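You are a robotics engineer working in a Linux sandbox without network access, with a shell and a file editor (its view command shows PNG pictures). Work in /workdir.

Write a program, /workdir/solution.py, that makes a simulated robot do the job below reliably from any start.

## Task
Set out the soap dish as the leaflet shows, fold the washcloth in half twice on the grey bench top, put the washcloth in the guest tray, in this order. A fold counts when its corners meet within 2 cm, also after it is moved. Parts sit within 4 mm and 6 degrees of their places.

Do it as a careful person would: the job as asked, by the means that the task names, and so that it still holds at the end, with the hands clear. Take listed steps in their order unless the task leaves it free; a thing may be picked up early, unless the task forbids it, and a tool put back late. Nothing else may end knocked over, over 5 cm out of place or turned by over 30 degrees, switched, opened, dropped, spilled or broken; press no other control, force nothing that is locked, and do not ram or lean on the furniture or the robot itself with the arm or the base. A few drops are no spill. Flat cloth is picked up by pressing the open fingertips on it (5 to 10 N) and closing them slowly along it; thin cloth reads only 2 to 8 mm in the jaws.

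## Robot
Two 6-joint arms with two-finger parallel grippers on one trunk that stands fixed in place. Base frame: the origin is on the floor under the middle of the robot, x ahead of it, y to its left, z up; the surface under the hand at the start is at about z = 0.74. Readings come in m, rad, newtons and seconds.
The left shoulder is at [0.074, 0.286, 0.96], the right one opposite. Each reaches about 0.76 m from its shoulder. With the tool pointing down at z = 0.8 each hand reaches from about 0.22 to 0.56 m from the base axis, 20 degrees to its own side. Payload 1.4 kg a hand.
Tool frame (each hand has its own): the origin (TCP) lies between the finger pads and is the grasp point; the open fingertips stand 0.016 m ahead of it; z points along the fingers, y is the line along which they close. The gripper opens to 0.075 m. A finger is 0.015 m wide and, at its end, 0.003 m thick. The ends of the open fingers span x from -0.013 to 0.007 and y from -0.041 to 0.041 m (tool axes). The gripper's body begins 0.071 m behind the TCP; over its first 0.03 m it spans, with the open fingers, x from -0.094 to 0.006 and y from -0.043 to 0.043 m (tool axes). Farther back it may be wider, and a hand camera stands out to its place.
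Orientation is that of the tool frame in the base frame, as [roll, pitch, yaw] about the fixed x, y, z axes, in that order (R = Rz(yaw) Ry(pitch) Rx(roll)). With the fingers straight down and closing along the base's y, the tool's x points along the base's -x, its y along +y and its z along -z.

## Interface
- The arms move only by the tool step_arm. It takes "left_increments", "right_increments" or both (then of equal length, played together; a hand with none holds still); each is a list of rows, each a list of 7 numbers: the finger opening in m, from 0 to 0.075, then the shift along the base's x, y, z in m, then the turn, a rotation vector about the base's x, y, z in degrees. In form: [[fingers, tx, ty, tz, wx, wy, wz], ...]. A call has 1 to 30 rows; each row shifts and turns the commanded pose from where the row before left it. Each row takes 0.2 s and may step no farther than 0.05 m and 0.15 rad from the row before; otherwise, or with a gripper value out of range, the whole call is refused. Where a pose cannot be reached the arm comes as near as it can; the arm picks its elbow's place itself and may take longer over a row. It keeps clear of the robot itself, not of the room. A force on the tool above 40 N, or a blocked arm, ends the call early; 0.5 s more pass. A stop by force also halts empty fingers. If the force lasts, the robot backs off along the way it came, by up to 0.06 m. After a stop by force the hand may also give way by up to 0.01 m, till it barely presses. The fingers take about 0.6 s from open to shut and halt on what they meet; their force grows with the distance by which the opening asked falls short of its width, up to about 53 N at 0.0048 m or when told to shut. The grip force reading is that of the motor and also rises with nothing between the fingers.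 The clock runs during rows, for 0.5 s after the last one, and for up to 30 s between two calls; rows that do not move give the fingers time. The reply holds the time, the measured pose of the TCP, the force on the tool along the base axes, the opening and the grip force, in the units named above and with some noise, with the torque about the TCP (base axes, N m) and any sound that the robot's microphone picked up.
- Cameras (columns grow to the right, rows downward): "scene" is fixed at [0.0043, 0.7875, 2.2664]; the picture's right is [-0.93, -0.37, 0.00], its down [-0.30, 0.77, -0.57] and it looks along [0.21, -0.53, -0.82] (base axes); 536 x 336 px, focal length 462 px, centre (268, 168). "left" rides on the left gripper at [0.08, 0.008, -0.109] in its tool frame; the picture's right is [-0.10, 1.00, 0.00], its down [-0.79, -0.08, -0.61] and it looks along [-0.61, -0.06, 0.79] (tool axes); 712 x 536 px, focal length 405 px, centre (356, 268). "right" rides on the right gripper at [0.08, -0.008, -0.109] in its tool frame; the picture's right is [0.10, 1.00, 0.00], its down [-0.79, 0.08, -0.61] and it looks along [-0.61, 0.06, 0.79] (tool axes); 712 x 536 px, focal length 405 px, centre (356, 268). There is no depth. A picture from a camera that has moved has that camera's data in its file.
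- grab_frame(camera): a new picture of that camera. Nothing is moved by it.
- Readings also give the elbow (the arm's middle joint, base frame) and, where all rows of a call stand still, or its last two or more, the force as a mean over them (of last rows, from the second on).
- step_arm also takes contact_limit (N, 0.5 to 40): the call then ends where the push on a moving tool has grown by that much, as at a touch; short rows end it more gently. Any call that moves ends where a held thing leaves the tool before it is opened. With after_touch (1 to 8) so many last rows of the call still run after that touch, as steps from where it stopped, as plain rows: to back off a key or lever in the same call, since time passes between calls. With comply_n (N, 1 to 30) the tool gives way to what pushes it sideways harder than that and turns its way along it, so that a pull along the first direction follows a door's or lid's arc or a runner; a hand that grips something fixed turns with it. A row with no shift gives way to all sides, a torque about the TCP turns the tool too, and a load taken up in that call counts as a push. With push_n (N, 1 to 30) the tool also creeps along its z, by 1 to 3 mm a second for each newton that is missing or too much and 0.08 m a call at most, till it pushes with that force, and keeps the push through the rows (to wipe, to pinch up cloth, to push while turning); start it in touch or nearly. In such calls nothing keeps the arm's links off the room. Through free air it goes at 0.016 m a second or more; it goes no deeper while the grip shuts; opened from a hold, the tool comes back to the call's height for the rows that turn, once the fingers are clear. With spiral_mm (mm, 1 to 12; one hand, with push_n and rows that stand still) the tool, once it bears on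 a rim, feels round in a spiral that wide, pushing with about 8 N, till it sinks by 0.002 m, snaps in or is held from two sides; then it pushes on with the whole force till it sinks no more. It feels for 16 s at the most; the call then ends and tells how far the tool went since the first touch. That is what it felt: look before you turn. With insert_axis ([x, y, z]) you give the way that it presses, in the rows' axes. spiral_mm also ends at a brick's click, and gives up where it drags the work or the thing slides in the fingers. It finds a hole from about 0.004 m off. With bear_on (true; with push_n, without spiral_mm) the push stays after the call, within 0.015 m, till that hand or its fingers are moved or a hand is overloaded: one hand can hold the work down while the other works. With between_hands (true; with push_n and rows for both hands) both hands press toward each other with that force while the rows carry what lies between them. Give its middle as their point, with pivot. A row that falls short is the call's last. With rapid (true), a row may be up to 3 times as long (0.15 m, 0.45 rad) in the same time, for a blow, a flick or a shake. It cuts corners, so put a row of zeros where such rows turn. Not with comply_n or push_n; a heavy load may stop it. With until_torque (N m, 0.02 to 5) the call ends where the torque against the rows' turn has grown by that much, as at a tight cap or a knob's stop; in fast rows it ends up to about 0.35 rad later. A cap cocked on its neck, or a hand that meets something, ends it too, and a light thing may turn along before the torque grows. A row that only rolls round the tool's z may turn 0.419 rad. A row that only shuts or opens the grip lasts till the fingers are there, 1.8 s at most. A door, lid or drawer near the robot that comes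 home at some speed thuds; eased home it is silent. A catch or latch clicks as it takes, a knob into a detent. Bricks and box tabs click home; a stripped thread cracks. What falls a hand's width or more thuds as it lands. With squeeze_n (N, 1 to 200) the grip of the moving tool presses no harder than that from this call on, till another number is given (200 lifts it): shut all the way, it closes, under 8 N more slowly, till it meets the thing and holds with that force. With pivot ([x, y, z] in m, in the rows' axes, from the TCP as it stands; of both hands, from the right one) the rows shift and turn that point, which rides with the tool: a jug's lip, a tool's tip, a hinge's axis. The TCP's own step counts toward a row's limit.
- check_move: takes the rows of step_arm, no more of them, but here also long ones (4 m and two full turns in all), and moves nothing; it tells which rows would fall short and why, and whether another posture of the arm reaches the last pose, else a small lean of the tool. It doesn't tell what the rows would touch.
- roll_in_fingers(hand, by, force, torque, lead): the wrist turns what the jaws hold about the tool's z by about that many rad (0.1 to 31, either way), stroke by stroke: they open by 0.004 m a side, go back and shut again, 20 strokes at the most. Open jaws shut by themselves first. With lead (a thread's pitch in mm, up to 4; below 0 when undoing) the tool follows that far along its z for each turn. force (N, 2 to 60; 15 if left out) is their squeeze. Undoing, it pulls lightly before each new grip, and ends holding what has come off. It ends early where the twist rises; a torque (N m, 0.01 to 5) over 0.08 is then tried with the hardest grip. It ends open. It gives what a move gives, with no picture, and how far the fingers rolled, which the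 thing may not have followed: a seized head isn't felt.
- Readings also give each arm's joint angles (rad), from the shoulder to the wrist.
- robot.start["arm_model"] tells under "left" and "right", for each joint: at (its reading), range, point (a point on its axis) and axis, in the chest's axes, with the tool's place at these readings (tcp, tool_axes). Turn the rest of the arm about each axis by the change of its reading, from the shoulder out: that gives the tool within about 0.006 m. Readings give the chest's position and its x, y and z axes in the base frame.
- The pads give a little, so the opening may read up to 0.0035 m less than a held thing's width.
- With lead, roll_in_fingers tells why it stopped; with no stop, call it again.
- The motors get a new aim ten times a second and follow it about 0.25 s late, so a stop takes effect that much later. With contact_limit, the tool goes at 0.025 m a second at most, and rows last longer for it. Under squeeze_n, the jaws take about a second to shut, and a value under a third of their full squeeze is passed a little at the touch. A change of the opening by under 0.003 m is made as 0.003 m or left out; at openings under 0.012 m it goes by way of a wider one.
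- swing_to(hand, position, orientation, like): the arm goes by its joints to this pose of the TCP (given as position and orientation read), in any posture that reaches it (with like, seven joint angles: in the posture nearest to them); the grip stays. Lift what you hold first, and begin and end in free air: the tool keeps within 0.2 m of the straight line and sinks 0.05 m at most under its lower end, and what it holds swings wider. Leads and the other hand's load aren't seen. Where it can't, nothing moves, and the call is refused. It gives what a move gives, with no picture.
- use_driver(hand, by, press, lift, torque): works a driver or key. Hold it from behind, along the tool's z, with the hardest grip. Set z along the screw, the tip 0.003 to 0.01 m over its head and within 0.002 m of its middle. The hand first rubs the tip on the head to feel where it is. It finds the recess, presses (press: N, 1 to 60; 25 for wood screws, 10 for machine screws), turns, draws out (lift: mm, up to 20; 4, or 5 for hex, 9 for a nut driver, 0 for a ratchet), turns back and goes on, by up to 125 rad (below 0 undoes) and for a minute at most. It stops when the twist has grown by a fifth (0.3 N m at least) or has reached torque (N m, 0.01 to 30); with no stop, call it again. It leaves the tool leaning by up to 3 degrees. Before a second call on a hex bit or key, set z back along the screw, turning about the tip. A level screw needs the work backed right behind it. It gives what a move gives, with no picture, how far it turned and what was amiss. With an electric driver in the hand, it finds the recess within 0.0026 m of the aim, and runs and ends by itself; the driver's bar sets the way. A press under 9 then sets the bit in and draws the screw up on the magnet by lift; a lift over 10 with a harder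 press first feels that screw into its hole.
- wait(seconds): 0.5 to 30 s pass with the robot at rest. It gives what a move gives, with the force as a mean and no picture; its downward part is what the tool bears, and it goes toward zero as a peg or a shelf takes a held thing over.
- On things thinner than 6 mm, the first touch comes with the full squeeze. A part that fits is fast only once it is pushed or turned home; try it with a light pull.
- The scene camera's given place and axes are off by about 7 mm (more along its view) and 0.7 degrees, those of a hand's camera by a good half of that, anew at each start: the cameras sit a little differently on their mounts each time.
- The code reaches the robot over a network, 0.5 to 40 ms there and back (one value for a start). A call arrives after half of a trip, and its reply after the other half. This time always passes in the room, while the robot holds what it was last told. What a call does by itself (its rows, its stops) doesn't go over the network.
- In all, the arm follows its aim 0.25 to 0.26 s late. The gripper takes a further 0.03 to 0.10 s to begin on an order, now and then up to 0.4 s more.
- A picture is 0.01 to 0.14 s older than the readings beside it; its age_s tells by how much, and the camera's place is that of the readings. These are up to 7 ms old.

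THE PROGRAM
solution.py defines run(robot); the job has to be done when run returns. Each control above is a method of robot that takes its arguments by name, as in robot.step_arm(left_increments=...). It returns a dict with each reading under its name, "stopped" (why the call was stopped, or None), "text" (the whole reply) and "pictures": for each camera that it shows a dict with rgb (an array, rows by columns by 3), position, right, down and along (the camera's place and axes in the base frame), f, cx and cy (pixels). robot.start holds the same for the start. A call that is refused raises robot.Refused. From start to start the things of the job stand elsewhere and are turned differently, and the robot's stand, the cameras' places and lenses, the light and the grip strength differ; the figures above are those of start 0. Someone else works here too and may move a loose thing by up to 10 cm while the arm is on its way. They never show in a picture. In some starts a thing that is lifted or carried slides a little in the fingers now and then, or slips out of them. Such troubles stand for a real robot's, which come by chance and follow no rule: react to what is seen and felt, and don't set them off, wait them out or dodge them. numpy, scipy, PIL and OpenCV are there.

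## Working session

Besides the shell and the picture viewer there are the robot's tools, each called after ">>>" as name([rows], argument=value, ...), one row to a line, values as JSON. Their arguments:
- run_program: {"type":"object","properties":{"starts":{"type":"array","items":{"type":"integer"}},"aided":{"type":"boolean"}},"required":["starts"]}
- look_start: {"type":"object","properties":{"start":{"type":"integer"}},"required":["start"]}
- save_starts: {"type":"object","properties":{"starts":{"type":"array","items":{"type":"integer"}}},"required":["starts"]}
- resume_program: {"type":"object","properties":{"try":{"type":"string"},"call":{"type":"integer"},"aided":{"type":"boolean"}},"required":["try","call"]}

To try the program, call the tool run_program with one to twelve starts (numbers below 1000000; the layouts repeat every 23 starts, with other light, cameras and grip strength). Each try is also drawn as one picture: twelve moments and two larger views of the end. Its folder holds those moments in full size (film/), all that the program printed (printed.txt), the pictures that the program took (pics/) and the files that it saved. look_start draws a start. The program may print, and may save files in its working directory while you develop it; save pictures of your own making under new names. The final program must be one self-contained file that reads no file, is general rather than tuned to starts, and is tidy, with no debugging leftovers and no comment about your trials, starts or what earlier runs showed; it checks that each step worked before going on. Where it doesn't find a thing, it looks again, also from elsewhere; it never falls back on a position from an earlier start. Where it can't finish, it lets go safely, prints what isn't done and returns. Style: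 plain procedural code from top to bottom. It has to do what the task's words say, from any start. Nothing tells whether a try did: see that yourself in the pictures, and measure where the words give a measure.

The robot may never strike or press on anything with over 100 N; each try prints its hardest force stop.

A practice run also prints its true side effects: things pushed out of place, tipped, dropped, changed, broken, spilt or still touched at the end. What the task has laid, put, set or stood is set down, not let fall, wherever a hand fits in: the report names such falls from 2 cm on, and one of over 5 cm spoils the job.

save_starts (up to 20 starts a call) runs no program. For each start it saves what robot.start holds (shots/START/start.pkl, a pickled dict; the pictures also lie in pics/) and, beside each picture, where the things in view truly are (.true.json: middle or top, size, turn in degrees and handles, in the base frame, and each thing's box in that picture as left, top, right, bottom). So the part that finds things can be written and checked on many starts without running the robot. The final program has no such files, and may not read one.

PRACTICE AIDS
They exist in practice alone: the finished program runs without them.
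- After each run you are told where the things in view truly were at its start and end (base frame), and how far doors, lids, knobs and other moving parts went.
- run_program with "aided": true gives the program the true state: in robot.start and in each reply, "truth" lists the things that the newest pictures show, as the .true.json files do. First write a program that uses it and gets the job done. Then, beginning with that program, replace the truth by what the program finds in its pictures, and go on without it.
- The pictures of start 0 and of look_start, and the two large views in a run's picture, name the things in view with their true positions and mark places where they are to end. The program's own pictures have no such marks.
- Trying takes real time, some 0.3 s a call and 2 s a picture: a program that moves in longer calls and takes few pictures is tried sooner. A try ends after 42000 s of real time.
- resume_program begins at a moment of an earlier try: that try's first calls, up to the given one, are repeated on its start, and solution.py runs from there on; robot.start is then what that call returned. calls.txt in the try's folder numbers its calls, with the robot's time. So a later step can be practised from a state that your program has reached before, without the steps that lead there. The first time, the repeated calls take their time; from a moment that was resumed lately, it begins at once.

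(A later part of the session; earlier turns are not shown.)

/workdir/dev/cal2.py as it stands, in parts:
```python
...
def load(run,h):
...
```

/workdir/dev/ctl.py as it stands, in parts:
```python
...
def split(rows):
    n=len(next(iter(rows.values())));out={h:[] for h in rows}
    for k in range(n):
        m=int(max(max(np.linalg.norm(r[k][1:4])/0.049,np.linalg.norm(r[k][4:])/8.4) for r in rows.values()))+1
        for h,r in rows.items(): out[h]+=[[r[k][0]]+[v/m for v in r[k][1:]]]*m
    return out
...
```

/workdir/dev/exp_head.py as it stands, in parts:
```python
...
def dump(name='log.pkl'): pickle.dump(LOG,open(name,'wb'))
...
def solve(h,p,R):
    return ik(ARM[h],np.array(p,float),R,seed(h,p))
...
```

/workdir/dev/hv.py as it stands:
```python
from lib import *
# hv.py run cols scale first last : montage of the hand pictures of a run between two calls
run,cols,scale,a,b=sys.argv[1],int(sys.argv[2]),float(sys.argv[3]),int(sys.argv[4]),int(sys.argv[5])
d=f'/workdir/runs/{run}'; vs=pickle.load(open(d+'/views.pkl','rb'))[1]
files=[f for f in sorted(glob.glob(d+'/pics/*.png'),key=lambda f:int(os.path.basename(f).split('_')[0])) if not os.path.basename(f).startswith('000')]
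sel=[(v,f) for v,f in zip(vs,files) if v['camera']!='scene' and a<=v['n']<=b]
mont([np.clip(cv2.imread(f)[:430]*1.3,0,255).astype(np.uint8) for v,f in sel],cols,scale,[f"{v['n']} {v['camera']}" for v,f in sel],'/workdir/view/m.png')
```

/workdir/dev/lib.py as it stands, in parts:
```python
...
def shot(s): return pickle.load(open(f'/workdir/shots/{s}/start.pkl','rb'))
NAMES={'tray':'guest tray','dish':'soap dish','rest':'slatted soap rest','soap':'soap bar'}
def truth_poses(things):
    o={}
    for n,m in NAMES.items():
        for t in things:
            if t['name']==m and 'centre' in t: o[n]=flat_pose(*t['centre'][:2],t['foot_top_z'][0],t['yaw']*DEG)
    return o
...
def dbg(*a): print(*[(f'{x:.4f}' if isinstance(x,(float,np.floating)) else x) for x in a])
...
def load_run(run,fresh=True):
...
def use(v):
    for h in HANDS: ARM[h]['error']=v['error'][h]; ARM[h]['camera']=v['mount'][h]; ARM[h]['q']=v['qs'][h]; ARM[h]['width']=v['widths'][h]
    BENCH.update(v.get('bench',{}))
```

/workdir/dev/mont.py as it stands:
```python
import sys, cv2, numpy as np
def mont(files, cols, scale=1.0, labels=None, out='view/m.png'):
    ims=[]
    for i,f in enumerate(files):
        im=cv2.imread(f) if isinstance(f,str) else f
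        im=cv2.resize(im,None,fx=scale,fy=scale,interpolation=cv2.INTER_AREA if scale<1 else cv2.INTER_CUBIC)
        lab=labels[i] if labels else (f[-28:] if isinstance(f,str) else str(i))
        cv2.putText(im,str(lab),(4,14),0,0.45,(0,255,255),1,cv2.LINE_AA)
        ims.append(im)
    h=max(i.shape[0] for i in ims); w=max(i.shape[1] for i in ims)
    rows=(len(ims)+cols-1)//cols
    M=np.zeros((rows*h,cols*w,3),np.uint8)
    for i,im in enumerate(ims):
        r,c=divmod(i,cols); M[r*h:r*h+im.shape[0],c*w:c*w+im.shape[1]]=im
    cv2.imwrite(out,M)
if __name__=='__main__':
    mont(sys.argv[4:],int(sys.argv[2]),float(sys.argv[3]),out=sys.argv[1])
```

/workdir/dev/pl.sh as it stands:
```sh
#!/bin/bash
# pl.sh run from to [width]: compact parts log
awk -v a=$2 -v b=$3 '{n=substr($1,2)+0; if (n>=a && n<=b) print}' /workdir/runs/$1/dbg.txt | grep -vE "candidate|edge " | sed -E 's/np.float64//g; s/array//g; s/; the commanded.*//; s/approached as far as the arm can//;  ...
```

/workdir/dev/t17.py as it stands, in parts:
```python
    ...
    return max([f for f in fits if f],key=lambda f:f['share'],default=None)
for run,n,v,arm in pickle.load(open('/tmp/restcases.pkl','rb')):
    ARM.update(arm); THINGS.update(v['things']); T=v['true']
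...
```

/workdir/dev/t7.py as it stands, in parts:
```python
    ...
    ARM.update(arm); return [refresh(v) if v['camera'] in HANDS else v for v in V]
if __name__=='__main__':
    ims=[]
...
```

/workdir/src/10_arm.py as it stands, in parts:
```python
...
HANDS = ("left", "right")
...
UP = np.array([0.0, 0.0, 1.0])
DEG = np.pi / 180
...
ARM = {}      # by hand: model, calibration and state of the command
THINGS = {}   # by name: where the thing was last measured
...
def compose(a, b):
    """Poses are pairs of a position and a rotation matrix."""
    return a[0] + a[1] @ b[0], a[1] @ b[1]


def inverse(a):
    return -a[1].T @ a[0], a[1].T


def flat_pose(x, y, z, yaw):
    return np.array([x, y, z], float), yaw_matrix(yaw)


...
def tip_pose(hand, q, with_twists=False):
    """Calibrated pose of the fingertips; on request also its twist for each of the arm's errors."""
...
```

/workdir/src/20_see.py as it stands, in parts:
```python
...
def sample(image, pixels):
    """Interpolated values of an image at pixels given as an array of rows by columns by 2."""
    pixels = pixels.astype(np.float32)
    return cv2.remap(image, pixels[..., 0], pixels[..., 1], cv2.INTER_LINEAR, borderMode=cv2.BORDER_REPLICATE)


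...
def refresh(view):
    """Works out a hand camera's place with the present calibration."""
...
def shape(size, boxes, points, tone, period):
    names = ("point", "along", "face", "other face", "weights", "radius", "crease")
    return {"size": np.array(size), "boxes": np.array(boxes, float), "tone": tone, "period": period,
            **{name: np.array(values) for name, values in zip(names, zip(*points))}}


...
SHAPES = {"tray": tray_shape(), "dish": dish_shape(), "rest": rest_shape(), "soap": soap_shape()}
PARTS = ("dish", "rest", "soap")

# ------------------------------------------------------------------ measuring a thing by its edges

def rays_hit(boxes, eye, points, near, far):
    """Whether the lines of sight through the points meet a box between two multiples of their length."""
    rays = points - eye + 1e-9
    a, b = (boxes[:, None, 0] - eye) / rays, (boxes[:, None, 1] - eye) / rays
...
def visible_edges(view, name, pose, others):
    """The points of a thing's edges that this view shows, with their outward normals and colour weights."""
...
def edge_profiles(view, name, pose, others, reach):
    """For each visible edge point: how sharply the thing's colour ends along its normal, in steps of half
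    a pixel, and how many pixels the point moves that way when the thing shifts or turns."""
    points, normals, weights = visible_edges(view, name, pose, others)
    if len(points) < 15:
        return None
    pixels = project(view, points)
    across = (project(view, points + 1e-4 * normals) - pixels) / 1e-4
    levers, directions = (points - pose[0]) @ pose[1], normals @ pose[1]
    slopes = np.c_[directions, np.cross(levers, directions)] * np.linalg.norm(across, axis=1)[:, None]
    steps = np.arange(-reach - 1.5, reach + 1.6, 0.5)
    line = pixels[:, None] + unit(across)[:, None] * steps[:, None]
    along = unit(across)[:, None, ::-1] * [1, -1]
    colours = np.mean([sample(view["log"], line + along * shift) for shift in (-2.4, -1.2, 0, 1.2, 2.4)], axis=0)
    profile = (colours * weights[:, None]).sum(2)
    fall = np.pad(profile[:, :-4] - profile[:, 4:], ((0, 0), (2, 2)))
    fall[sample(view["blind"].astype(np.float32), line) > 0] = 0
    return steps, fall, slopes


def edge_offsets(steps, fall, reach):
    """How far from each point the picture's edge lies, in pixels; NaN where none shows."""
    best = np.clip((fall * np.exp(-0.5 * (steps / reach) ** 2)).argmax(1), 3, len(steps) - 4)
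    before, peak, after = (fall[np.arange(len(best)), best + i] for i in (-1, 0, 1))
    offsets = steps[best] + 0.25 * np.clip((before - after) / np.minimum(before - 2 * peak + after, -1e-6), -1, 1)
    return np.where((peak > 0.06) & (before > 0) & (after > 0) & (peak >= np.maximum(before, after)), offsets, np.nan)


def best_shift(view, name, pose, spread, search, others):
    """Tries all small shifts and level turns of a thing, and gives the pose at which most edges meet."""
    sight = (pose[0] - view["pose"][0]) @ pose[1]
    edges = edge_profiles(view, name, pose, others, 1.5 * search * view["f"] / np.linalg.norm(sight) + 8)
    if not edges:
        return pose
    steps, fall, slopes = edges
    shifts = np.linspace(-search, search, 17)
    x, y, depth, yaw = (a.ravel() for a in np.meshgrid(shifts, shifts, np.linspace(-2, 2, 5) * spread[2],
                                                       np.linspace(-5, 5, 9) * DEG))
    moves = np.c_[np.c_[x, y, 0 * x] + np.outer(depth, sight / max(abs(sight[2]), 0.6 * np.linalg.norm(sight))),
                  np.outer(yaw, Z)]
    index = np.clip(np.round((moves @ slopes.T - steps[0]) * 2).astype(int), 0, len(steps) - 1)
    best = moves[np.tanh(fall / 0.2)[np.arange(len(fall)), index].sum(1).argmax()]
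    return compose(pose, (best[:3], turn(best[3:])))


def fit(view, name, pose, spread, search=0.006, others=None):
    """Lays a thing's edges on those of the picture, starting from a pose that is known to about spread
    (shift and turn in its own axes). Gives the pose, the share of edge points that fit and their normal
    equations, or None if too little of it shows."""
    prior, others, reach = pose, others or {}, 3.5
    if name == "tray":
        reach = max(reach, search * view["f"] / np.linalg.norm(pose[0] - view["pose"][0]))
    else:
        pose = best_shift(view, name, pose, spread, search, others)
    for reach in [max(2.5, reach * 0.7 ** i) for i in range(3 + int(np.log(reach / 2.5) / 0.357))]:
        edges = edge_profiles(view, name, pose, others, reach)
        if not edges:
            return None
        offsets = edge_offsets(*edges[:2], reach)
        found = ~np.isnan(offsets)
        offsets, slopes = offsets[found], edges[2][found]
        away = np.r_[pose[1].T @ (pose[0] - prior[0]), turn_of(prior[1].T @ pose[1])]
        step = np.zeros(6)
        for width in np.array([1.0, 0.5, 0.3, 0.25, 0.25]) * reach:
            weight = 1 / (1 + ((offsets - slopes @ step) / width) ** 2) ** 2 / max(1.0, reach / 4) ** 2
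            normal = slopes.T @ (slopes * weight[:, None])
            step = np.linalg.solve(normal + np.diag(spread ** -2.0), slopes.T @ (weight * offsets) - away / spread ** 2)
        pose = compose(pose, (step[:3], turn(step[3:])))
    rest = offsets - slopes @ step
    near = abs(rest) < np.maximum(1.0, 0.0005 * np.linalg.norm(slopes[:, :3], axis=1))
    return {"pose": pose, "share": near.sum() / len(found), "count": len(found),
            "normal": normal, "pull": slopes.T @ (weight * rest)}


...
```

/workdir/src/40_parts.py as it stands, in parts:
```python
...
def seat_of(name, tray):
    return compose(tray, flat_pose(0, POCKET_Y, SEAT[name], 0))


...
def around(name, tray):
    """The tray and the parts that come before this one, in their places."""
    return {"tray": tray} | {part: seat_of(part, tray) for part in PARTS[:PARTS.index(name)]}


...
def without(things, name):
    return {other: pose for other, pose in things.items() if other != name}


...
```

```bash
cd /workdir/dev && cat > t18.py <<'EOF'
from lib import *
import lib,re
lib.dbg=lambda *a:None
cases=[]
for d in sorted(glob.glob('/workdir/runs/016_start*')):
    txt=open(d+'/dbg.txt').read()
    vs=load_run(d.split('/')[-1])
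    for name in ('dish','soap'):
        ns=sorted({int(m[1]) for m in re.finditer(r'\[(\d+)\] seated '+name,txt)})
        for n in ns[:3]:
            v=[v for v in vs if v['n']==n][0]; use(v); refresh(v)
            cases.append((name,d.split('/')[-1],n,v,{h:dict(ARM[h]) for h in HANDS}))
pickle.dump(cases,open('/tmp/cases.pkl','wb'))
EOF
python3 t18.py; cat > t19.py <<'EOF'
from lib import *
import lib,collections
def tray_fit(v,tray,others):
    spread=np.r_[0.006,0.006,0.004,DEG,DEG,1.4*DEG]
    fits=[fit(v,'tray',compose(tray,flat_pose(x,y,0,0)),spread,0.007,others) for x,y in ((0,0),(0,.012),(0,-.012),(.008,0),(-.008,0))]
    return max([f for f in fits if f],key=lambda f:f['share'],default=None),[round(f['share'],2) for f in fits if f]
R=collections.defaultdict(list)
for name,run,n,v,arm in pickle.load(open('/tmp/cases.pkl','rb')):
    ARM.update(arm); THINGS.update(v['things']); T=v['true']
    if name!='dish': continue
    od=compose(inverse(seat_of('dish',T['tray'])),T['dish'])
    tray=THINGS['tray']; f,sh=tray_fit(v,tray,{'dish':seat_of('dish',tray)}); tray=f['pose']
    print(run,n,(od[0]*1000).round(1),v['truth']['soap dish']['tilt'],sh)
    if abs(od[0][2])>0.0005 or v['truth']['soap dish']['tilt']: continue
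    g=fit(v,'dish',seat_of('dish',tray),np.r_[0.004,0.004,1e-5,1e-4,1e-4,2*DEG],0.004,{'tray':tray})
    P,N,W=visible_edges(v,'dish',g['pose'],{'tray':tray}); e=edge_profiles(v,'dish',g['pose'],{'tray':tray},3)
    off=edge_offsets(*e[:2],3); L=(P-g['pose'][0])@g['pose'][1]; Nl=N@g['pose'][1]; sc=np.linalg.norm(e[2][:,:3],axis=1)
    for p,nn,o,s in zip(L,Nl,off,sc):
        if np.isnan(o): continue
        ax=int(abs(nn[1])>abs(nn[0])); R[('xy'[ax],'out' if nn[ax]*p[ax]>0 else 'in','top' if p[2]>0.014 else 'low')].append((o,o/s*1000))
    Pt,Nt,_=visible_edges(v,'tray',tray,{'dish':g['pose']}); e=edge_profiles(v,'tray',tray,{'dish':g['pose']},3); off=edge_offsets(*e[:2],3); L=(Pt-tray[0])@tray[1]; sc=np.linalg.norm(e[2][:,:3],axis=1)
    for p,nn,o,s in zip(L,Nt@tray[1],off,sc):
        ax=int(abs(nn[1])>abs(nn[0]))
        if not np.isnan(o): R[('T'+'xy'[ax],round(abs(p[ax]) if ax==0 else p[ax],3),round(p[2],3))].append((o,o/s*1000))
for k in sorted(R,key=str):
    if len(R[k])>15: print(k,len(R[k]),np.median(R[k],0).round(2),np.percentile(np.array(R[k])[:,0],[20,80]).round(1))
EOF
python3 t19.py
```

```text
016_start0 177 [-0.9 -0.4  0. ] 0 [np.float64(0.79), np.float64(0.83), np.float64(0.42), np.float64(0.64), np.float64(0.82)]
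016_start1 158 [ 0. -1.  0.] 0 [np.float64(0.68), np.float64(0.42), np.float64(0.43), np.float64(0.47), np.float64(0.48)]
016_start13 166 [ 1.1 -1.3  0. ] 0 [np.float64(0.74), np.float64(0.46), np.float64(0.36), np.float64(0.73), np.float64(0.63)]
016_start14 149 [0.6 1.2 0. ] 0 [np.float64(0.67), np.float64(0.42), np.float64(0.43), np.float64(0.37), np.float64(0.47)]
016_start15 139 [-0.5 -0.   0. ] 0 [np.float64(0.78), np.float64(0.5), np.float64(0.4), np.float64(0.4), np.float64(0.53)]
016_start17 190 [-0.7 -1.   0. ] 0 [np.float64(0.76), np.float64(0.57), np.float64(0.58), np.float64(0.43), np.float64(0.69)]
016_start2 210 [-1.7 -0.7  0. ] 0 [np.float64(0.72), np.float64(0.63), np.float64(0.6), np.float64(0.77), np.float64(0.55)]
016_start20 202 [-0.7  0.8  0. ] 0 [np.float64(0.66), np.float64(0.43), np.float64(0.42), np.float64(0.5), np.float64(0.46)]
016_start22 268 [-0.9  1.3  0. ] 0 [np.float64(0.43), np.float64(0.6), np.float64(0.33), np.float64(0.08), np.float64(0.43)]
016_start4 217 [-0.7  9.2  0. ] 9 [np.float64(0.73), np.float64(0.51), np.float64(0.34), np.float64(0.49), np.float64(0.41)]
016_start4 220 [-0.7  9.2  0. ] 9 [np.float64(0.75), np.float64(0.55), np.float64(0.46), np.float64(0.51), np.float64(0.77)]
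016_start4 223 [-0.7  9.2  0. ] 9 [np.float64(0.74), np.float64(0.5), np.float64(0.47), np.float64(0.41), np.float64(0.76)]
016_start6 160 [-0.3  0.4  0. ] 0 [np.float64(0.74), np.float64(0.5), np.float64(0.5), np.float64(0.73), np.float64(0.59)]
016_start8 147 [0.7 0.  0. ] 0 [np.float64(0.76), np.float64(0.39), np.float64(0.35), np.float64(0.44), np.float64(0.48)]
('Tx', np.float64(0.049), np.float64(0.013)) 26 [-0.21 -0.11] [-1.2 -0.1]
('Tx', np.float64(0.097), np.float64(0.026)) 544 [-0.14 -0.07] [-0.3 -0. ]
('Tx', np.float64(0.103), np.float64(0.026)) 461 [-0.24 -0.13] [-0.5 -0.1]
('Ty', np.float64(0.058), np.float64(0.013)) 403 [0.05 0.03] [-0.1  0.2]
('Ty', np.float64(0.13), np.float64(0.013)) 16 [-1.21 -0.62] [-1.5 -1. ]
('Ty', np.float64(0.142), np.float64(-0.0)) 132 [-0.01 -0.  ] [-0.1  0.2]
('Ty', np.float64(0.142), np.float64(0.013)) 284 [0.05 0.03] [-0.1  0.3]
('x', 'in', 'top') 48 [-0.09 -0.04] [-0.4  0.1]
('x', 'out', 'low') 40 [-0. -0.] [-0.1  0.3]
('x', 'out', 'top') 146 [0.11 0.06] [-0.   1.2]
('y', 'in', 'top') 189 [-0.02 -0.01] [-0.3  0.2]
('y', 'out', 'low') 129 [0.29 0.15] [0.1 0.6]
('y', 'out', 'top') 207 [0.48 0.28] [0.2 1. ]
```

```bash
cd /workdir && dev/pl.sh 016_start2 211 300 160 | grep -vE "held rest" | head -42; sed -n '/^25[0-9] \|^26[0-9] \|^27[0-5] /p' runs/016_start2/force.txt | cut -c1-100 | awk 'NR%2==0'
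```

```text
[211] CHECKPOINT dish call 211 cpu 25.5210
[211] plan rest [(inf, 'right', -20, None), (inf, 'left', -20, '(0.3 -0.2 0.7 | 0.0)'), (inf, 'right', -20, '(0.3 -0.2 0.7 | 0.0)')]
[214] measure rest right [0.8 0.8] (125, '(0.6 -0.0 0.7 | 147.5)')
[223] draw rest right 36.0 30.0 (0.6 -0.0 0.7 | -152.7) [0.6 -0.0 0.7]
[224] drawn (0.5 -0.0 0.7 | -152.5)
[229] measure rest right [0.4 0.7 0.4] (135, '(0.5 -0.0 0.7 | 151.2)')
[232] measure rest right [0.6 0.6 0.3] (144, '(0.5 -0.0 0.7 | 150.3)')
[232] plan rest [(4.9, 'right', -20, None)]
[235] measure rest right [0.5 0.5] (163, '(0.5 -0.0 0.7 | 151.3)')
[235] take rest (0.5 -0.0 0.7 | 151.3) hand (0.5 -0.0 0.8 | -29.4)
[239] measure rest right [0.5 0.5] (150, '(0.5 -0.0 0.7 | 150.7)')
[239] take rest (0.5 -0.0 0.7 | 150.7) hand (0.5 -0.0 0.7 | -28.8)
[241] grip at [-0.7 -0.7 0.7] 0.0013
[242] width 0.0465
[250] tray in view (0.45, 141, ([8.1768, 2.7281, -8.5]), ([-2.5323, 0.9895, -1.6]))
[250] dish in view None
[250] off rest [-14.4 -7.6 62.6] [2.6 0.6 2.1]
[254] dish in view None
[254] off rest [-0.4 -1.5 29.1] [0.1 0.5 0.1]
[261] dish in view None
[261] off rest [-4.9 -0.3 27.3] [1.9 0.5 -0.1]
[264] dish in view None
[264] off rest [-4.6 -0.6 26.8] [1.9 -0.1 0.0]
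[267] dish in view None
[267] off rest [-4.7 -0.5 27.0] [1.8 0.1 0.0]
[270] dish in view None
[270] off rest [-4.7 -0.6 26.8] [1.9 -0.1 0.2 ]
[273] dish in view None
[273] off rest [-4.7 -0.5 27.0] [1.9 0.0 0.0]
[274] lowered
[276] dish in view None
[276] off rest [-6.2 1.5 25.6 ] [2.2 -0.2 0.2]
[277] STOP stopped in row 5 (right hand): it sank and bears again, or is held from two sides
[277] spiral stopped in row 5 (right hand): it sank and bears again, or is held from two sides
[279] dish in view None
[279] off rest [-8.9 5.7 17.5] [3.0 1.4 -0.1]
[286] dish in view None
[286] off rest [-0.7 0.6 19.0 ] [-0.1 0.1 0.0]
[289] dish in view None
[289] off rest [0.5 -1.7 19.2 ] [-0.5 0.5 -0.1]
[292] dish in view None
[292] off rest [0.1 -1.0 19.8] [-0.3 -0.2 -0.1]
252 414.7 ('r', [2.0, -1.0, 2.0], [-0.25, 1.33, 0.55, 1.24, 1.21, 1.82], 0.0465)
255 416.7 ('r', [5.0, -2.0, 2.0], [-0.25, 1.26, 0.7, 1.13, 1.21, 1.83], 0.0468)
257 418.5 ('r', [-1.0, -1.0, 7.0], [-0.25, 1.26, 0.7, 1.11, 1.2, 1.83], 0.0465)
259 420.4 ('r', [3.0, -2.0, 6.0], [-0.25, 1.26, 0.7, 1.11, 1.2, 1.83], 0.0465)
262 422.1 ('r', [-1.0, -1.0, 6.0], [-0.25, 1.26, 0.7, 1.11, 1.21, 1.83], 0.0465)
265 423.9 ('r', [5.0, -1.0, 6.0], [-0.25, 1.26, 0.7, 1.11, 1.21, 1.83], 0.0465)
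268 425.6 ('r', [2.0, -1.0, 5.0], [-0.25, 1.26, 0.7, 1.11, 1.21, 1.83], 0.0465)
271 427.3 ('r', [2.0, -1.0, 6.0], [-0.25, 1.26, 0.7, 1.11, 1.2, 1.83], 0.0465)
274 430.7 ('r', [-2.0, -1.0, 8.0], [-0.25, 1.26, 0.7, 1.1, 1.2, 1.83], 0.0465)
```

```bash
cd /workdir/dev && cat > t20.py <<'EOF'
from lib import *
import re,collections
H={'dish':0.009,'rest':0.011,'soap':0.013}
for s in (0,1,2,4,6,8,13,14,15,17,20,22):
    d=f'/workdir/runs/016_start{s}'
    arm,vs=pickle.load(open(d+'/views.pkl','rb')); ARM.clear(); ARM.update(arm); V={v['n']:v for v in vs}
    E=collections.defaultdict(list)
    for m in re.finditer(r'\[(\d+)\] off (\w+) \[(.*?)\] \[(.*?)\]',open(d+'/dbg.txt').read()):
        v=V[int(m[1])]; name=m[2]; o=np.array(m[3].split(),float); use(v)
        t=v['truth'][NAMES[name]]; T=truth_poses(list(v['truth'].values()))
        if len(E[name])>=8: continue
        hand=tip_pose('right',v['q']); ref=seat_of(name,T['tray'])
        if name!='dish': ref=(np.r_[T['dish'][0][:2],ref[0][2]],T['dish'][1])
        L=compose(inverse(ref),(np.array(t['centre'])-H[name]*UP,np.eye(3)))[0]*1000
        # sign of the part's frame: try both
        E[name].append((int(m[1]),o,L,ref[1][:,0]@hand[1][:,0]))
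    for name,e in E.items():
        sg=-np.sign(e[0][3]); best=min((np.array([o-L*[k,k,1] for _,o,L,_ in e]) for k in (1,-1)),key=lambda a:np.abs(a[:,:2]).mean())
        print(s,name,'first',best[0].round(1),'median',np.median(best[1:],0).round(1),'sd',best[1:].std(0).round(1))
EOF
python3 t20.py; python3 - <<'EOF'
import pickle
v=pickle.load(open('/workdir/runs/016_start13/views.pkl','rb'))[1][60]
print(v['truth']['slatted soap rest'])
EOF
```

```text
0 dish first [0.3 0.3 0.5] median [ 0.3 -0.1  1.7] sd [0.2 0.2 0.4]
0 rest first [-2.2 -0.4 -1.9] median [-1.4 -0.6 -1.7] sd [0.7 0.4 0.6]
0 soap first [-0.4  0.1 -2.3] median [ 1.1  0.2 -1.3] sd [0.3 0.4 0.5]
1 dish first [-1.5 -0.6  1.2] median [-1.4 -0.6  1.6] sd [0.4 0.3 0.1]
1 rest first [ 2.   0.2 -2.6] median [ 1.6  0.5 -2.2] sd [0.1 0.3 0.1]
1 soap first [ 1.3 -0.3 -1.4] median [-1.1 -0.4 -1. ] sd [1.  0.6 0.4]
2 dish first [-1.2 -0.2  1.6] median [-1.7  0.3  1. ] sd [0.1 0.2 0.2]
2 rest first [-16.6  -3.2  12.6] median [ 2.2 10.4 13. ] sd [2.4 1.9 0.7]
2 soap first [-11.2  45.5  -3.7] median [ 0.8 -0.1 -0.2] sd [0.3 0.2 0.4]
4 dish first [-0.2 -0.3  0.8] median [0.3 0.  1.3] sd [0.7 0.9 0.3]
6 dish first [-0.4 -0.3  1.6] median [-0.3 -0.6  1.7] sd [0.3 0.4 0.2]
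8 dish first [-0.7  0.2  1.5] median [-0.3  0.5  1.3] sd [0.1 0.  0.1]
8 rest first [ 0.7  0.  -2.5] median [ 1.9 -0.4 -2.3] sd [0.4 0.3 0.1]
8 soap first [ 3.3  0.3 -1.6] median [ 2.7  0.4 -2.4] sd [0.6 0.3 0.4]
13 dish first [ 0.8 -0.4  4.3] median [0.4 0.  1.9] sd [2.6 0.4 0.3]
13 rest first [ 0.9  0.5 -0.1] median [ 1.5  0.6 -0.1] sd [1.2 0.3 0.4]
13 soap first [-7.8 34.3 -3.9] median [-8.5 11.1 -4. ] sd [0.5 0.8 0.6]
14 dish first [-1.2  0.4  1.2] median [-0.7 -0.3  2. ] sd [0.3 0.3 0.3]
14 rest first [-0.6 -0.4 -2.6] median [-0.8 -0.2 -1.6] sd [0.2 0.3 0.3]
14 soap first [ 3.3  0.4 -3. ] median [ 1.8  0.5 -2.3] sd [0.7 0.3 0.3]
15 dish first [-1.7 -0.6  1.1] median [-1.1 -0.6  1.3] sd [0.1 0.3 0.2]
15 rest first [ 1.1  0.6 -2.3] median [ 1.2  0.2 -1.8] sd [0.5 0.3 0.3]
15 soap first [-0.4  0.3 -1.8] median [-0.7 -0.1 -0.8] sd [0.6 0.3 0.4]
17 dish first [-1.5  0.6  5.7] median [ 0.7 -0.1  1.3] sd [0.8 0.1 1. ]
17 rest first [ 0.7  1.5 -2.6] median [ 0.2  0.3 -2.2] sd [0.6 0.2 0.9]
17 soap first [-1.8  0.  -0.9] median [-1.1  0.1  0.5] sd [1.2 0.3 0.7]
20 dish first [-1.2  0.3  1.5] median [-1.4 -0.9  1.3] sd [1.3 1.1 0.2]
20 rest first [-2.7  0.4 -1.5] median [-2.4 -0.3 -1.8] sd [0.4 0.4 0.3]
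20 soap first [-0.3  0.8 -1.9] median [-0.6  0.8 -0.8] sd [0.6 0.3 0.3]
22 dish first [ 0.7 -0.   1.8] median [ 0.4 -0.1  1.6] sd [0.4 0.4 0.3]
22 rest first [ 2.2  1.  -2.6] median [ 3.1  0.8 -1.9] sd [0.9 0.3 0.4]
22 soap first [-0.2 -0.6 -3.1] median [-1.4  2.4  3.2] sd [0.6 2.  2.2]
{'name': 'slatted soap rest', 'centre': [0.513, -0.419, 0.765], 'size': [0.084, 0.047, 0.022], 'yaw': -131.0, 'tilt': 1, 'foot_top_z': [0.753, 0.777]}
```

```bash
cd /workdir && python3 - <<'EOF'
import re
p='src/20_see.py'; s=open(p).read()
s=s.replace('''    profile = (colours * weights[:, None]).sum(2)
    fall = np.pad(profile[:, :-4] - profile[:, 4:], ((0, 0), (2, 2)))
    fall[sample(view["blind"].astype(np.float32), line) > 0] = 0
    return steps, fall, slopes


def edge_offsets(steps, fall, reach):
    """How far from each point the picture's edge lies, in pixels; NaN where none shows."""
    best = np.clip((fall * np.exp(-0.5 * (steps / reach) ** 2)).argmax(1), 3, len(steps) - 4)
    before, peak, after = (fall[np.arange(len(best)), best + i] for i in (-1, 0, 1))
    offsets = steps[best] + 0.25 * np.clip((before - after) / np.minimum(before - 2 * peak + after, -1e-6), -1, 1)
''','''    falls = np.pad(colours[:, :-4] - colours[:, 4:], ((0, 0), (2, 2), (0, 0)))
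    fall = (falls * weights[:, None]).sum(2)
    fall[sample(view["blind"].astype(np.float32), line) > 0] = 0
    return steps, fall, slopes, BLOOM * (falls * abs(weights[:, None])).sum(2) / abs(weights).sum(1)[:, None]


def edge_offsets(steps, fall, bloom, reach):
    """How far from each point the picture's edge lies, in pixels; NaN where none shows."""
    best = np.clip((fall * np.exp(-0.5 * (steps / reach) ** 2)).argmax(1), 3, len(steps) - 4)
    before, peak, after = (fall[np.arange(len(best)), best + i] for i in (-1, 0, 1))
    offsets = steps[best] + 0.25 * np.clip((before - after) / np.minimum(before - 2 * peak + after, -1e-6), -1, 1)
    offsets -= bloom[np.arange(len(best)), best]
''')
s=s.replace('''    a pixel, and how many pixels the point moves that way when the thing shifts or turns."""''','''    a pixel, how many pixels the point moves that way when the thing shifts or turns, and how far the
    brighter side seems to spill over the edge."""''')
s=s.replace("steps, fall, slopes = edges\n","steps, fall, slopes, _ = edges\n")
s=s.replace("offsets = edge_offsets(*edges[:2], reach)","offsets = edge_offsets(*edges[:2], edges[3], reach)")
s=s.replace('''# ------------------------------------------------------------------ measuring a thing by its edges
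''','''# ------------------------------------------------------------------ measuring a thing by its edges

BLOOM = 0.85   # pixels by which blur moves an edge to its dark side, for each unit of its steepness

''')
open(p,'w').write(s)
EOF
cd dev; cat > t21.py <<'EOF'
from lib import *
import lib,collections
lib.dbg=lambda *a:None
C=pickle.load(open('/tmp/cases.pkl','rb'))+[('rest',)+c for c in pickle.load(open('/tmp/restcases.pkl','rb'))]
def tray_fit(v,tray,others):
    spread=np.r_[0.006,0.006,0.004,DEG,DEG,1.4*DEG]
    fits=[fit(v,'tray',compose(tray,flat_pose(x,y,0,0)),spread,0.007,others) for x,y in ((0,0),(0,.012),(0,-.012))]
    return max([f for f in fits if f],key=lambda f:f['share'],default=None)
def trial(tag):
  R=collections.defaultdict(list)
  for name,run,n,v,arm in C:
    ARM.update(arm); THINGS.update(v['things']); T=v['true']
    o=compose(inverse(seat_of(name,T['tray'])),true:=T[name])[0]; od=compose(inverse(seat_of('dish',T['tray'])),T['dish'])[0]
    if abs(o[2])>0.0006 or any(v['truth'][NAMES[k]]['tilt'] for k in PARTS[:PARTS.index(name)+1]) or abs(od[2])>0.0006: continue
    tray=THINGS['tray']; oth=lambda t:around(name,t)|{name:seat_of(name,t)}
    f=tray_fit(v,tray,without(oth(tray),'tray')); tray=f['pose']; R['tray'].append([f['share']])
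    for k,tr in {('dish',tuple(od)),(name,tuple(o))}:
        g=fit(v,k,compose(seat_of(k,tray),(np.array(tr),np.eye(3))),np.r_[0.003,0.003,0.004,.5*DEG,.5*DEG,2*DEG],0.002,without(oth(tray),k))
        if not g: continue
        e=(compose(inverse(seat_of(k,tray)),g['pose'])[0]-tr)*1000; R[k+' in '+name].append([g['share'],*e])
  print(tag,*[f"{k} {np.median(r,0).round(2)[[0,-1]]} sd {np.std(r,0).round(1)[1:]}" for k,r in sorted(R.items())],sep='\n   ')
if __name__=='__main__':
  for b in (0,0.85,1.5):
    lib.BLOOM=b; trial(b)
EOF
python3 t21.py
```

```text
0
   dish in dish [0.88 2.09] sd [0.6 0.4 0.5]
   dish in rest [0.9  2.92] sd [0.5 0.4 0.6]
   dish in soap [0.94 2.15] sd [0.3 0.4 0.8]
   rest in rest [ 0.44 -0.41] sd [0.7 0.9 0.9]
   soap in soap [0.72 3.84] sd [1.  1.4 1.4]
   tray [0.76 0.76] sd []
0.85
   dish in dish [0.83 0.51] sd [0.7 0.4 0.6]
   dish in rest [0.71 1.49] sd [0.5 0.6 0.9]
   dish in soap [0.7 0.7] sd [0.4 0.8 0.6]
   rest in rest [ 0.43 -0.11] sd [0.7 0.9 0.9]
   soap in soap [0.63 3.2 ] sd [0.8 0.9 1.6]
   tray [0.72 0.72] sd []
1.5
   dish in dish [0.57 0.11] sd [0.8 0.5 0.7]
   dish in rest [ 0.51 -0.01] sd [0.7 0.8 1.6]
   dish in soap [ 0.56 -0.02] sd [0.6 0.9 1.2]
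   rest in rest [0.41 0.05] sd [0.9 0.6 1.1]
   soap in soap [0.56 2.58] sd [0.7 0.7 1.9]
   tray [0.64 0.64] sd []
```

```bash
cd /workdir/dev; cat > t22.py <<'EOF'
from t21 import *
def prep():
  S=[]
  for name,run,n,v,arm in C:
    ARM.update(arm); THINGS.update(v['things']); T=v['true']
    o=compose(inverse(seat_of(name,T['tray'])),T[name])[0]; od=compose(inverse(seat_of('dish',T['tray'])),T['dish'])[0]
    if abs(o[2])>0.0006 or any(v['truth'][NAMES[k]]['tilt'] for k in PARTS[:PARTS.index(name)+1]) or abs(od[2])>0.0006: continue
    tray=THINGS['tray']; oth=lambda t:around(name,t)|{name:seat_of(name,t)}
    f=tray_fit(v,tray,without(oth(tray),'tray')); tray=f['pose']
    for k,tr in {('dish',tuple(od)),(name,tuple(o))}:
        p=compose(seat_of(k,tray),(np.array(tr),np.eye(3)))
        g=fit(v,k,p,np.r_[0.003,0.003,1e-5,1e-4,1e-4,2*DEG],0.002,without(oth(tray),k))
        if g: S.append((k,v,g['pose'],without(oth(tray),k)))
  return S
def score(S,k,free=False):
    t=[]
    for kk,v,p,o in S:
        if kk!=k: continue
        e=edge_profiles(v,k,p,o,3); off=edge_offsets(*e[:2],e[3],3); ok=~np.isnan(off); sl=e[2][ok][:,[0,1,5]+([2] if free else [])]; r=off[ok]; x=np.zeros(sl.shape[1])
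        for _ in range(6):
            w=1/(1+((r-sl@x)/0.8)**2)**2; x=np.linalg.solve(sl.T@(sl*w[:,None])+np.eye(len(x))*1e2,sl.T@(w*r))
        t.append(x[3]*1000 if free else (1/(1+((r-sl@x)/0.6)**2)).sum()/len(off))
    return (np.median(t).round(2),np.std(t).round(2)) if free else np.mean(t)
for b in (0,0.4):
  lib.BLOOM=b; S=prep()
  for k,fn,par in (('dish',dish_shape,dict(n=0.0475,w=0.029,h=0.018,wall=0.003,radius=0.0015,corner=0.005)),('soap',soap_shape,dict(n=0.037,w=0.021,h=0.026,radius=0.0065)),('rest',rest_shape,dict(n=0.042,w=0.0235,h=0.022,runner=0.007,step=0.014,slat=0.009,pitch=0.0188,radius=0.0012))):
    SHAPES[k]=fn(**par); best=score(S,k); print(b,k,round(best,3),score(S,k,True),end=' -> ')
    for st in (0.0008,0.0004,0.0002,0.0002):
        for key in par:
            for sg in (1,-1):
                q=par|{key:par[key]+sg*st*(0.25 if key=='pitch' else 1)}
                if q['radius']<0: continue
                SHAPES[k]=fn(**q); s=score(S,k)
                if s>best+0.002: best,par=s,q
    SHAPES[k]=fn(**par); print(round(best,3),score(S,k,True),{a:round(x*1000,2) for a,x in par.items()})
    SHAPES[k]=fn()
EOF
time python3 t22.py
```

```text
0 dish 0.647 (np.float64(2.33), np.float64(2.59)) -> 0.715 (np.float64(0.39), np.float64(1.23)) {'n': 47.5, 'w': 29.2, 'h': 18.6, 'wall': 3.0, 'radius': 0.7, 'corner': 3.8}
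0 soap 0.411 (np.float64(3.62), np.float64(1.71)) -> 0.47 (np.float64(1.49), np.float64(1.19)) {'n': 37.0, 'w': 21.8, 'h': 26.6, 'radius': 7.3}
0 rest 0.368 (np.float64(-0.26), np.float64(0.49)) -> 0.414 (np.float64(-0.14), np.float64(0.51)) {'n': 42.0, 'w': 23.5, 'h': 22.0, 'runner': 7.8, 'step': 13.2, 'slat': 9.2, 'pitch': 18.75, 'radius': 1.0}
0.4 dish 0.644 (np.float64(1.54), np.float64(1.29)) -> 0.742 (np.float64(0.09), np.float64(0.62)) {'n': 47.5, 'w': 29.0, 'h': 18.8, 'wall': 2.8, 'radius': 1.1, 'corner': 3.8}
0.4 soap 0.388 (np.float64(3.0), np.float64(1.33)) -> 0.462 (np.float64(1.1), np.float64(1.24)) {'n': 37.2, 'w': 21.8, 'h': 25.8, 'radius': 6.5}
0.4 rest 0.38 (np.float64(-0.26), np.float64(0.51)) -> 0.42 (np.float64(-0.14), np.float64(0.65)) {'n': 42.0, 'w': 23.5, 'h': 22.0, 'runner': 7.8, 'step': 14.0, 'slat': 9.2, 'pitch': 18.7, 'radius': 0.4}
real	0m27.392s
user	0m32.759s
sys	0m0.631s
```

```bash
cd /workdir && dev/pl.sh 016_start22 296 317 150; sed -n '/^30[0-9] \|^31[0-4] /p' runs/016_start22/force.txt | cut -c1-100; for s in 0 1 2 4 6 8 13 14 15 17 20 22; do awk -v s=$s '/grip at/ && $NF>0.004 {printf "%s:%s ", s, $0}' runs/016_start$s/dbg.txt; done; echo; dev/pl.sh 016_start22 0 121 120 | grep -vE "measure tray" | head -30
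```

```text
[296] plan rest [(0.2, 'right', 5, None)]
[301] measure rest right [0.4 0.5] (148, '(0.2 -0.0 0.7 | 105.3)')
[301] take rest (0.2 -0.0 0.7 | 105.3) hand (0.2 -0.0 0.7 | -75.5)
[308] measure rest right [0.4 0.6 ] (140, '(0.2 -0.0 0.7 | 104.9)')
[308] take rest (0.2 -0.0 0.7 | 104.9) hand (0.2 -0.0 0.7 | -74.7)
[313] grip at [-7.0 -5.4 0.7] 0.0090
[314] width 0.0466
[317] held rest (0.6, 109, ([-0.5584, -2.8484, -0.2]), ([0.5877, 0.6282, -0.2]))
300 508.2 ('r', [0.0, -0.0, 0.0], [0.86, 0.49, 1.94, 0.63, 1.48, -1.02], 0.0666)
302 510.0 ('r', [-0.0, -2.0, 0.0], [0.89, 0.56, 1.94, 0.56, 1.48, -0.99], 0.0666)
303 511.0 ('r', [-1.0, -1.0, 1.0], [0.89, 0.56, 1.94, 0.56, 1.48, -0.99], 0.0666)
304 511.9 ('r', [-1.0, -0.0, 1.0], [0.89, 0.56, 1.94, 0.56, 1.48, -0.99], 0.0666)
305 512.8 ('r', [-2.0, -3.0, 2.0], [0.9, 0.56, 1.94, 0.57, 1.48, -0.99], 0.0666)
306 513.8 ('r', [-2.0, -1.0, 1.0], [0.89, 0.56, 1.94, 0.57, 1.48, -1.0], 0.0666)
307 514.5 ('r', [-1.0, 0.0, 0.0], [0.89, 0.56, 1.94, 0.57, 1.48, -1.0], 0.0666)
309 516.0 ('r', [-2.0, -0.0, 3.0], [0.89, 0.62, 1.94, 0.51, 1.48, -0.98], 0.0664)
310 517.0 ('r', [-4.0, -0.0, 4.0], [0.89, 0.62, 1.94, 0.51, 1.48, -0.99], 0.0664)
311 517.9 ('r', [-1.0, 0.0, 5.0], [0.89, 0.62, 1.94, 0.51, 1.48, -0.99], 0.0664)
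312 518.8 ('r', [-3.0, 0.0, 5.0], [0.89, 0.62, 1.94, 0.51, 1.48, -0.99], 0.0664)
313 519.8 ('r', [-4.0, -1.0, 5.0], [0.89, 0.62, 1.94, 0.51, 1.48, -0.99], 0.0664)
314 522.7 ('r', [-2.0, -1.0, 4.0], [0.89, 0.62, 1.94, 0.5, 1.48, -1.0], 0.0466)
0:[193] grip at [-7.3596 -1.6317 -2.6022] 0.0081 2:[381] grip at [-0.5227 -0.4991  4.3555] 0.0044 2:[668] grip at [ 4.9774 -2.1411  9.5479] 0.0111 2:[740] grip at [ 4.9134 -2.7422 10.0083] 0.0116 4:[111] grip at [-4.7398 -2.3292 -7.9737] 0.0096 13:[345] grip at [ 0.8281  4.3273 -1.2803] 0.0046 20:[331] grip at [3.9886 2.7114 1.7985] 0.0052 22:[159] grip at [-3.9067 -4.1856  2.0768] 0.0063 22:[286] grip at [ 5.0936 -0.7439  5.6425] 0.0077 22:[313] grip at [-7.0556 -5.4729  0.7635] 0.0090 22:[487] grip at [-3.2206 -2.8149  0.0001] 0.0044 
[57] measure dish left [0.1 0.6 0.2] (95, '(0.6 0.3 0.7 | 81.4)')
[61] measure dish left [0.8 0.8 0.3] (107, '(0.6 0.3 0.7 | 81.3)')
[64] measure rest left [0.4 0.4 0.2] (166, '(0.5 0.1 0.7 | 122.3)')
[67] measure rest left [0. 0. 0.0] (106, '(0.2 0.2 0.7 | 131.7)')
[71] measure rest right [0.1 0.1 0.0] (134, '(0.6 -0.2 0.7 | 3.7)')
[74] measure rest right [0.1 0.1 0.0] (138, '(0.6 -0.2 0.7 | 93.3)')
[99] measure rest left [0.5 0.5 0.2] (168, '(0.5 0.1 0.7 | 122.7)')
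[102] measure rest left [0.6 0.7 0.2] (153, '(0.5 0.1 0.7 | 122.1)')
[106] measure soap left [0.7 0.6 0.1] (50, '(0.3 0.3 0.7 | 77.5)')
[109] measure soap left [0.7 0.7 0.0] (50, '(0.2 0.3 0.7 | 77.6)')
[113] measure dish right [0.2 0.7 0.2] (106, '(0.6 0.3 0.7 | 80.6)')
[117] measure rest right [0.6 0.5 0.0] (147, '(0.5 0.1 0.7 | 122.0)')
[120] measure soap right [0.8 0.7 0.2 ] (50, '(0.3 0.3 0.7 | 78.1)')
[121] CHECKPOINT survey call 121 cpu 25.5040
[121] plan dish [(inf, 'right', -20, None), (7.6, 'left', -5, '(0.3 0.0 0.7 | 45.0)'), (inf, 'right', -20, '(0.2 -0.1 0.
```

```bash
cd /workdir && for s in 1 20; do a=$(grep "CHECKPOINT parts" runs/016_start$s/dbg.txt | awk '{print $5}'); echo "== $s from $a"; dev/pl.sh 016_start$s $a $((a+62)) 200 | grep -vE "^\[[0-9]+\] corner " | head -22; done; cd dev; python3 hv.py 016_start1 3 0.55 316 372
```

```text
== 1 from 319
[319] CHECKPOINT parts call 319 cpu 33.1505
[328] CLOTH heap [[491, -38, 3], [538, -137, 3], [317, -45, 6], [462, 103, 4]] d03 144 d12 239 d01 110 d23 207 d02 174 d13 252 open 0.4 top 0.0 w [0.0, 0.0] t 511.9000
[328] corners [([0.321, -0.0], 24, 0.2), ([0.465, 0.1], -116, 0.5)]
[328] pairs [(-13.0, [0.465, 0.1], [0.321, -0.0], (-1.0))]
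[337] over [([-1.9922, 3.0444, 11.3])]
[339] pressed [([-2.5233, 3.1121, 4.3])]
[340] closed [(([2.6564, 0.8243, 3.9]), 0.0027)]
[341] STOP stopped in row 5 (left hand): the held thing left the tool
[350] over [([-1.9492, -1.0685, 10.9])]
[352] pressed [([-3.9511, -0.5298, 4.5])]
[353] closed [(([-0.7949, -1.9346, 4.1]), 0.003)]
[355] STOP stopped in row 6 (left hand): the held thing left the tool
[356] STOP None ['right hand out of reach, : row 17 (row 17: the arm would meet the other arm; short by 0.0 m and 0.0 rad)', "right joints allow a turn about the tool's z of: [1.745, 0.0]"]
[363] over [([1.0092, 0.4747, 11.3])]
[365] STOP None ['right hand out of reach, : row 1 (row 1: the arm would meet the other arm; short by 0.0 m and 0.0 rad)', "right joints allow a turn about the tool's z of: [1.745, -2.4]"]
[365] pressed [([0.1 , -0.6086, 4.0])]
[366] closed [(([0.1 , -0.6201, 3.9]), 0.0046)]
[369] stretched [0.0 0.2 -0.0]
[371] CLOTH hanging [[500, -18, 3], [625, -181, 39], [575, -112, 289], [625, -128, 25]] d03 168 d12 264 d01 209 d23 269 d02 310 d13 55 open 0.1 top 0.2 w [0.0, 0.0] t 585.2000
[371] hanging 
[373] CLOTH draped [[462, -24, 3], [565, -161, 3], [313, -116, 25], [498, -181, 50]] d03 168 d12 257 d01 171 d23 198 d02 176 d13 84 open 0.3 top 0.0 w [0.0, 0.0] t 591.5000
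[373] draped [([-4.3127, 3.8192, -2.7]), ([-3.1496, -3.2582, 5.3])] 
== 20 from 369
[369] CHECKPOINT parts call 369 cpu 29.8884
[378] CLOTH heap [[371, -18, 3], [431, -115, 3], [242, -6, 4], [361, 119, 4]] d03 137 d12 218 d01 114 d23 173 d02 130 d13 244 open 0.3 top 0.0 w [0.0, 0.0] t 540.2000
[378] corners [([0.242, -0.0], 43, 0.0), ([0.434, -0.1], 170, 0.6), ([0.36, 0.1], -117, 0.3)]
[378] pairs [(-12.6, [0.242, -0.0], [0.434, -0.1], (-1.0)), (-11.1, [0.36, 0.1], [0.242, -0.0], (-1.0)), (-11.6, [0.36, 0.1], [0.434, -0.1], (1.0))]
[385] over [([0.3146, -0.2997, 12.9])]
[386] STOP None ["left hand out of reach, : row 1 (row 1: the arm would meet the robot's body; short by 0.0 m and 0.0 rad)", "left joints allow a turn about the tool's z of: [0.0, -0.3]"]
[387] STOP None ["left hand out of reach, : row 1 (row 1: the arm would meet the robot's body; short by 0.0 m and 0.0 rad)", "left joints allow a turn about the tool's z of: [0.0, -0.3]"]
[387] pressed [([0.5659, -1.1164, 12.9])]
[388] closed [(([1.6772, -2.2947, 12.1]), 0.0)]
[394] STOP None ["left hand out of reach, : row 1 (row 1: the arm would meet the robot's body; short by 0.0 m and 0.0 rad)", "left joints allow a turn about the tool's z of: [0.0, -0.3]"]
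[395] STOP None ["left hand out of reach, : row 1 (row 1: the arm would meet the robot's body; short by 0.0 m and 0.0 rad)", "left joints allow a turn about the tool's z of: [0.0, -0.3]"]
[396] STOP None ["left hand out of reach, : row 1 (row 1: the arm would meet the robot's body; short by 0.0 m and 0.0 rad)", "left joints allow a turn about the tool's z of: [0.0, -0.3]"]
[397] STOP None ["left hand out of reach, : row 1 (row 1: the arm would meet the robot's body; short by 0.0 m and 0.0 rad)", "left joints allow a turn about the tool's z of: [0.0, -0.3]"]
[397] over [([-0.2506, -1.0428, 14.6])]
[398] STOP None ["left hand out of reach, : row 1 (row 1: the arm would meet the robot's body; short by 0.0 m and 0.0 rad)", "left joints allow a turn about the tool's z of: [0.0, -0.3]"]
[399] STOP None ["left hand out of reach, : row 1 (row 1: the arm would meet the robot's body; short by 0.0 m and 0.0 rad)", "left joints allow a turn about the tool's z of: [0.0, -0.3]"]
[399] pressed [([-0.2 , -1.0421, 14.5])]
[400] closed [(([0.5216, -2.2 , 14.3]), 0.0)]
[410] BOX flat (0.3 -0.0 0.7 | 29.0) size [137. 214.] stray 25 gaps [20. 16. 21. 7.] corners [[338, -120], [447, -80], [359, 143], [236, 40]]
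[411] CLOTH flat [[371, -18, 3], [431, -116, 3], [254, -25, 6], [361, 120, 4]] d03 138 d12 199 d01 115 d23 180 d02 117 d13 246 open 0.3 top 0.0 w [0.0, 0.0] t 592.9000
[411] corners [([0.253, -0.0], 60, 0.0), ([0.434, -0.1], 170, 1.7), ([0.438, -0.0], 158, 8.3), ([0.361, 0.1], -124, 0.4)]
[411] pairs [(-7.8, [0.253, -0.0], [0.434, -0.1], (-1.0)), (-11.4, [0.361, 0.1], [0.253, -0.0], (-1.0)), (-10.5, [0.361, 0.1], [0.434, -0.1], (1.0)), (-2.6, [0.361, 0.1], [0.438, -0.0], (1.0))]
```

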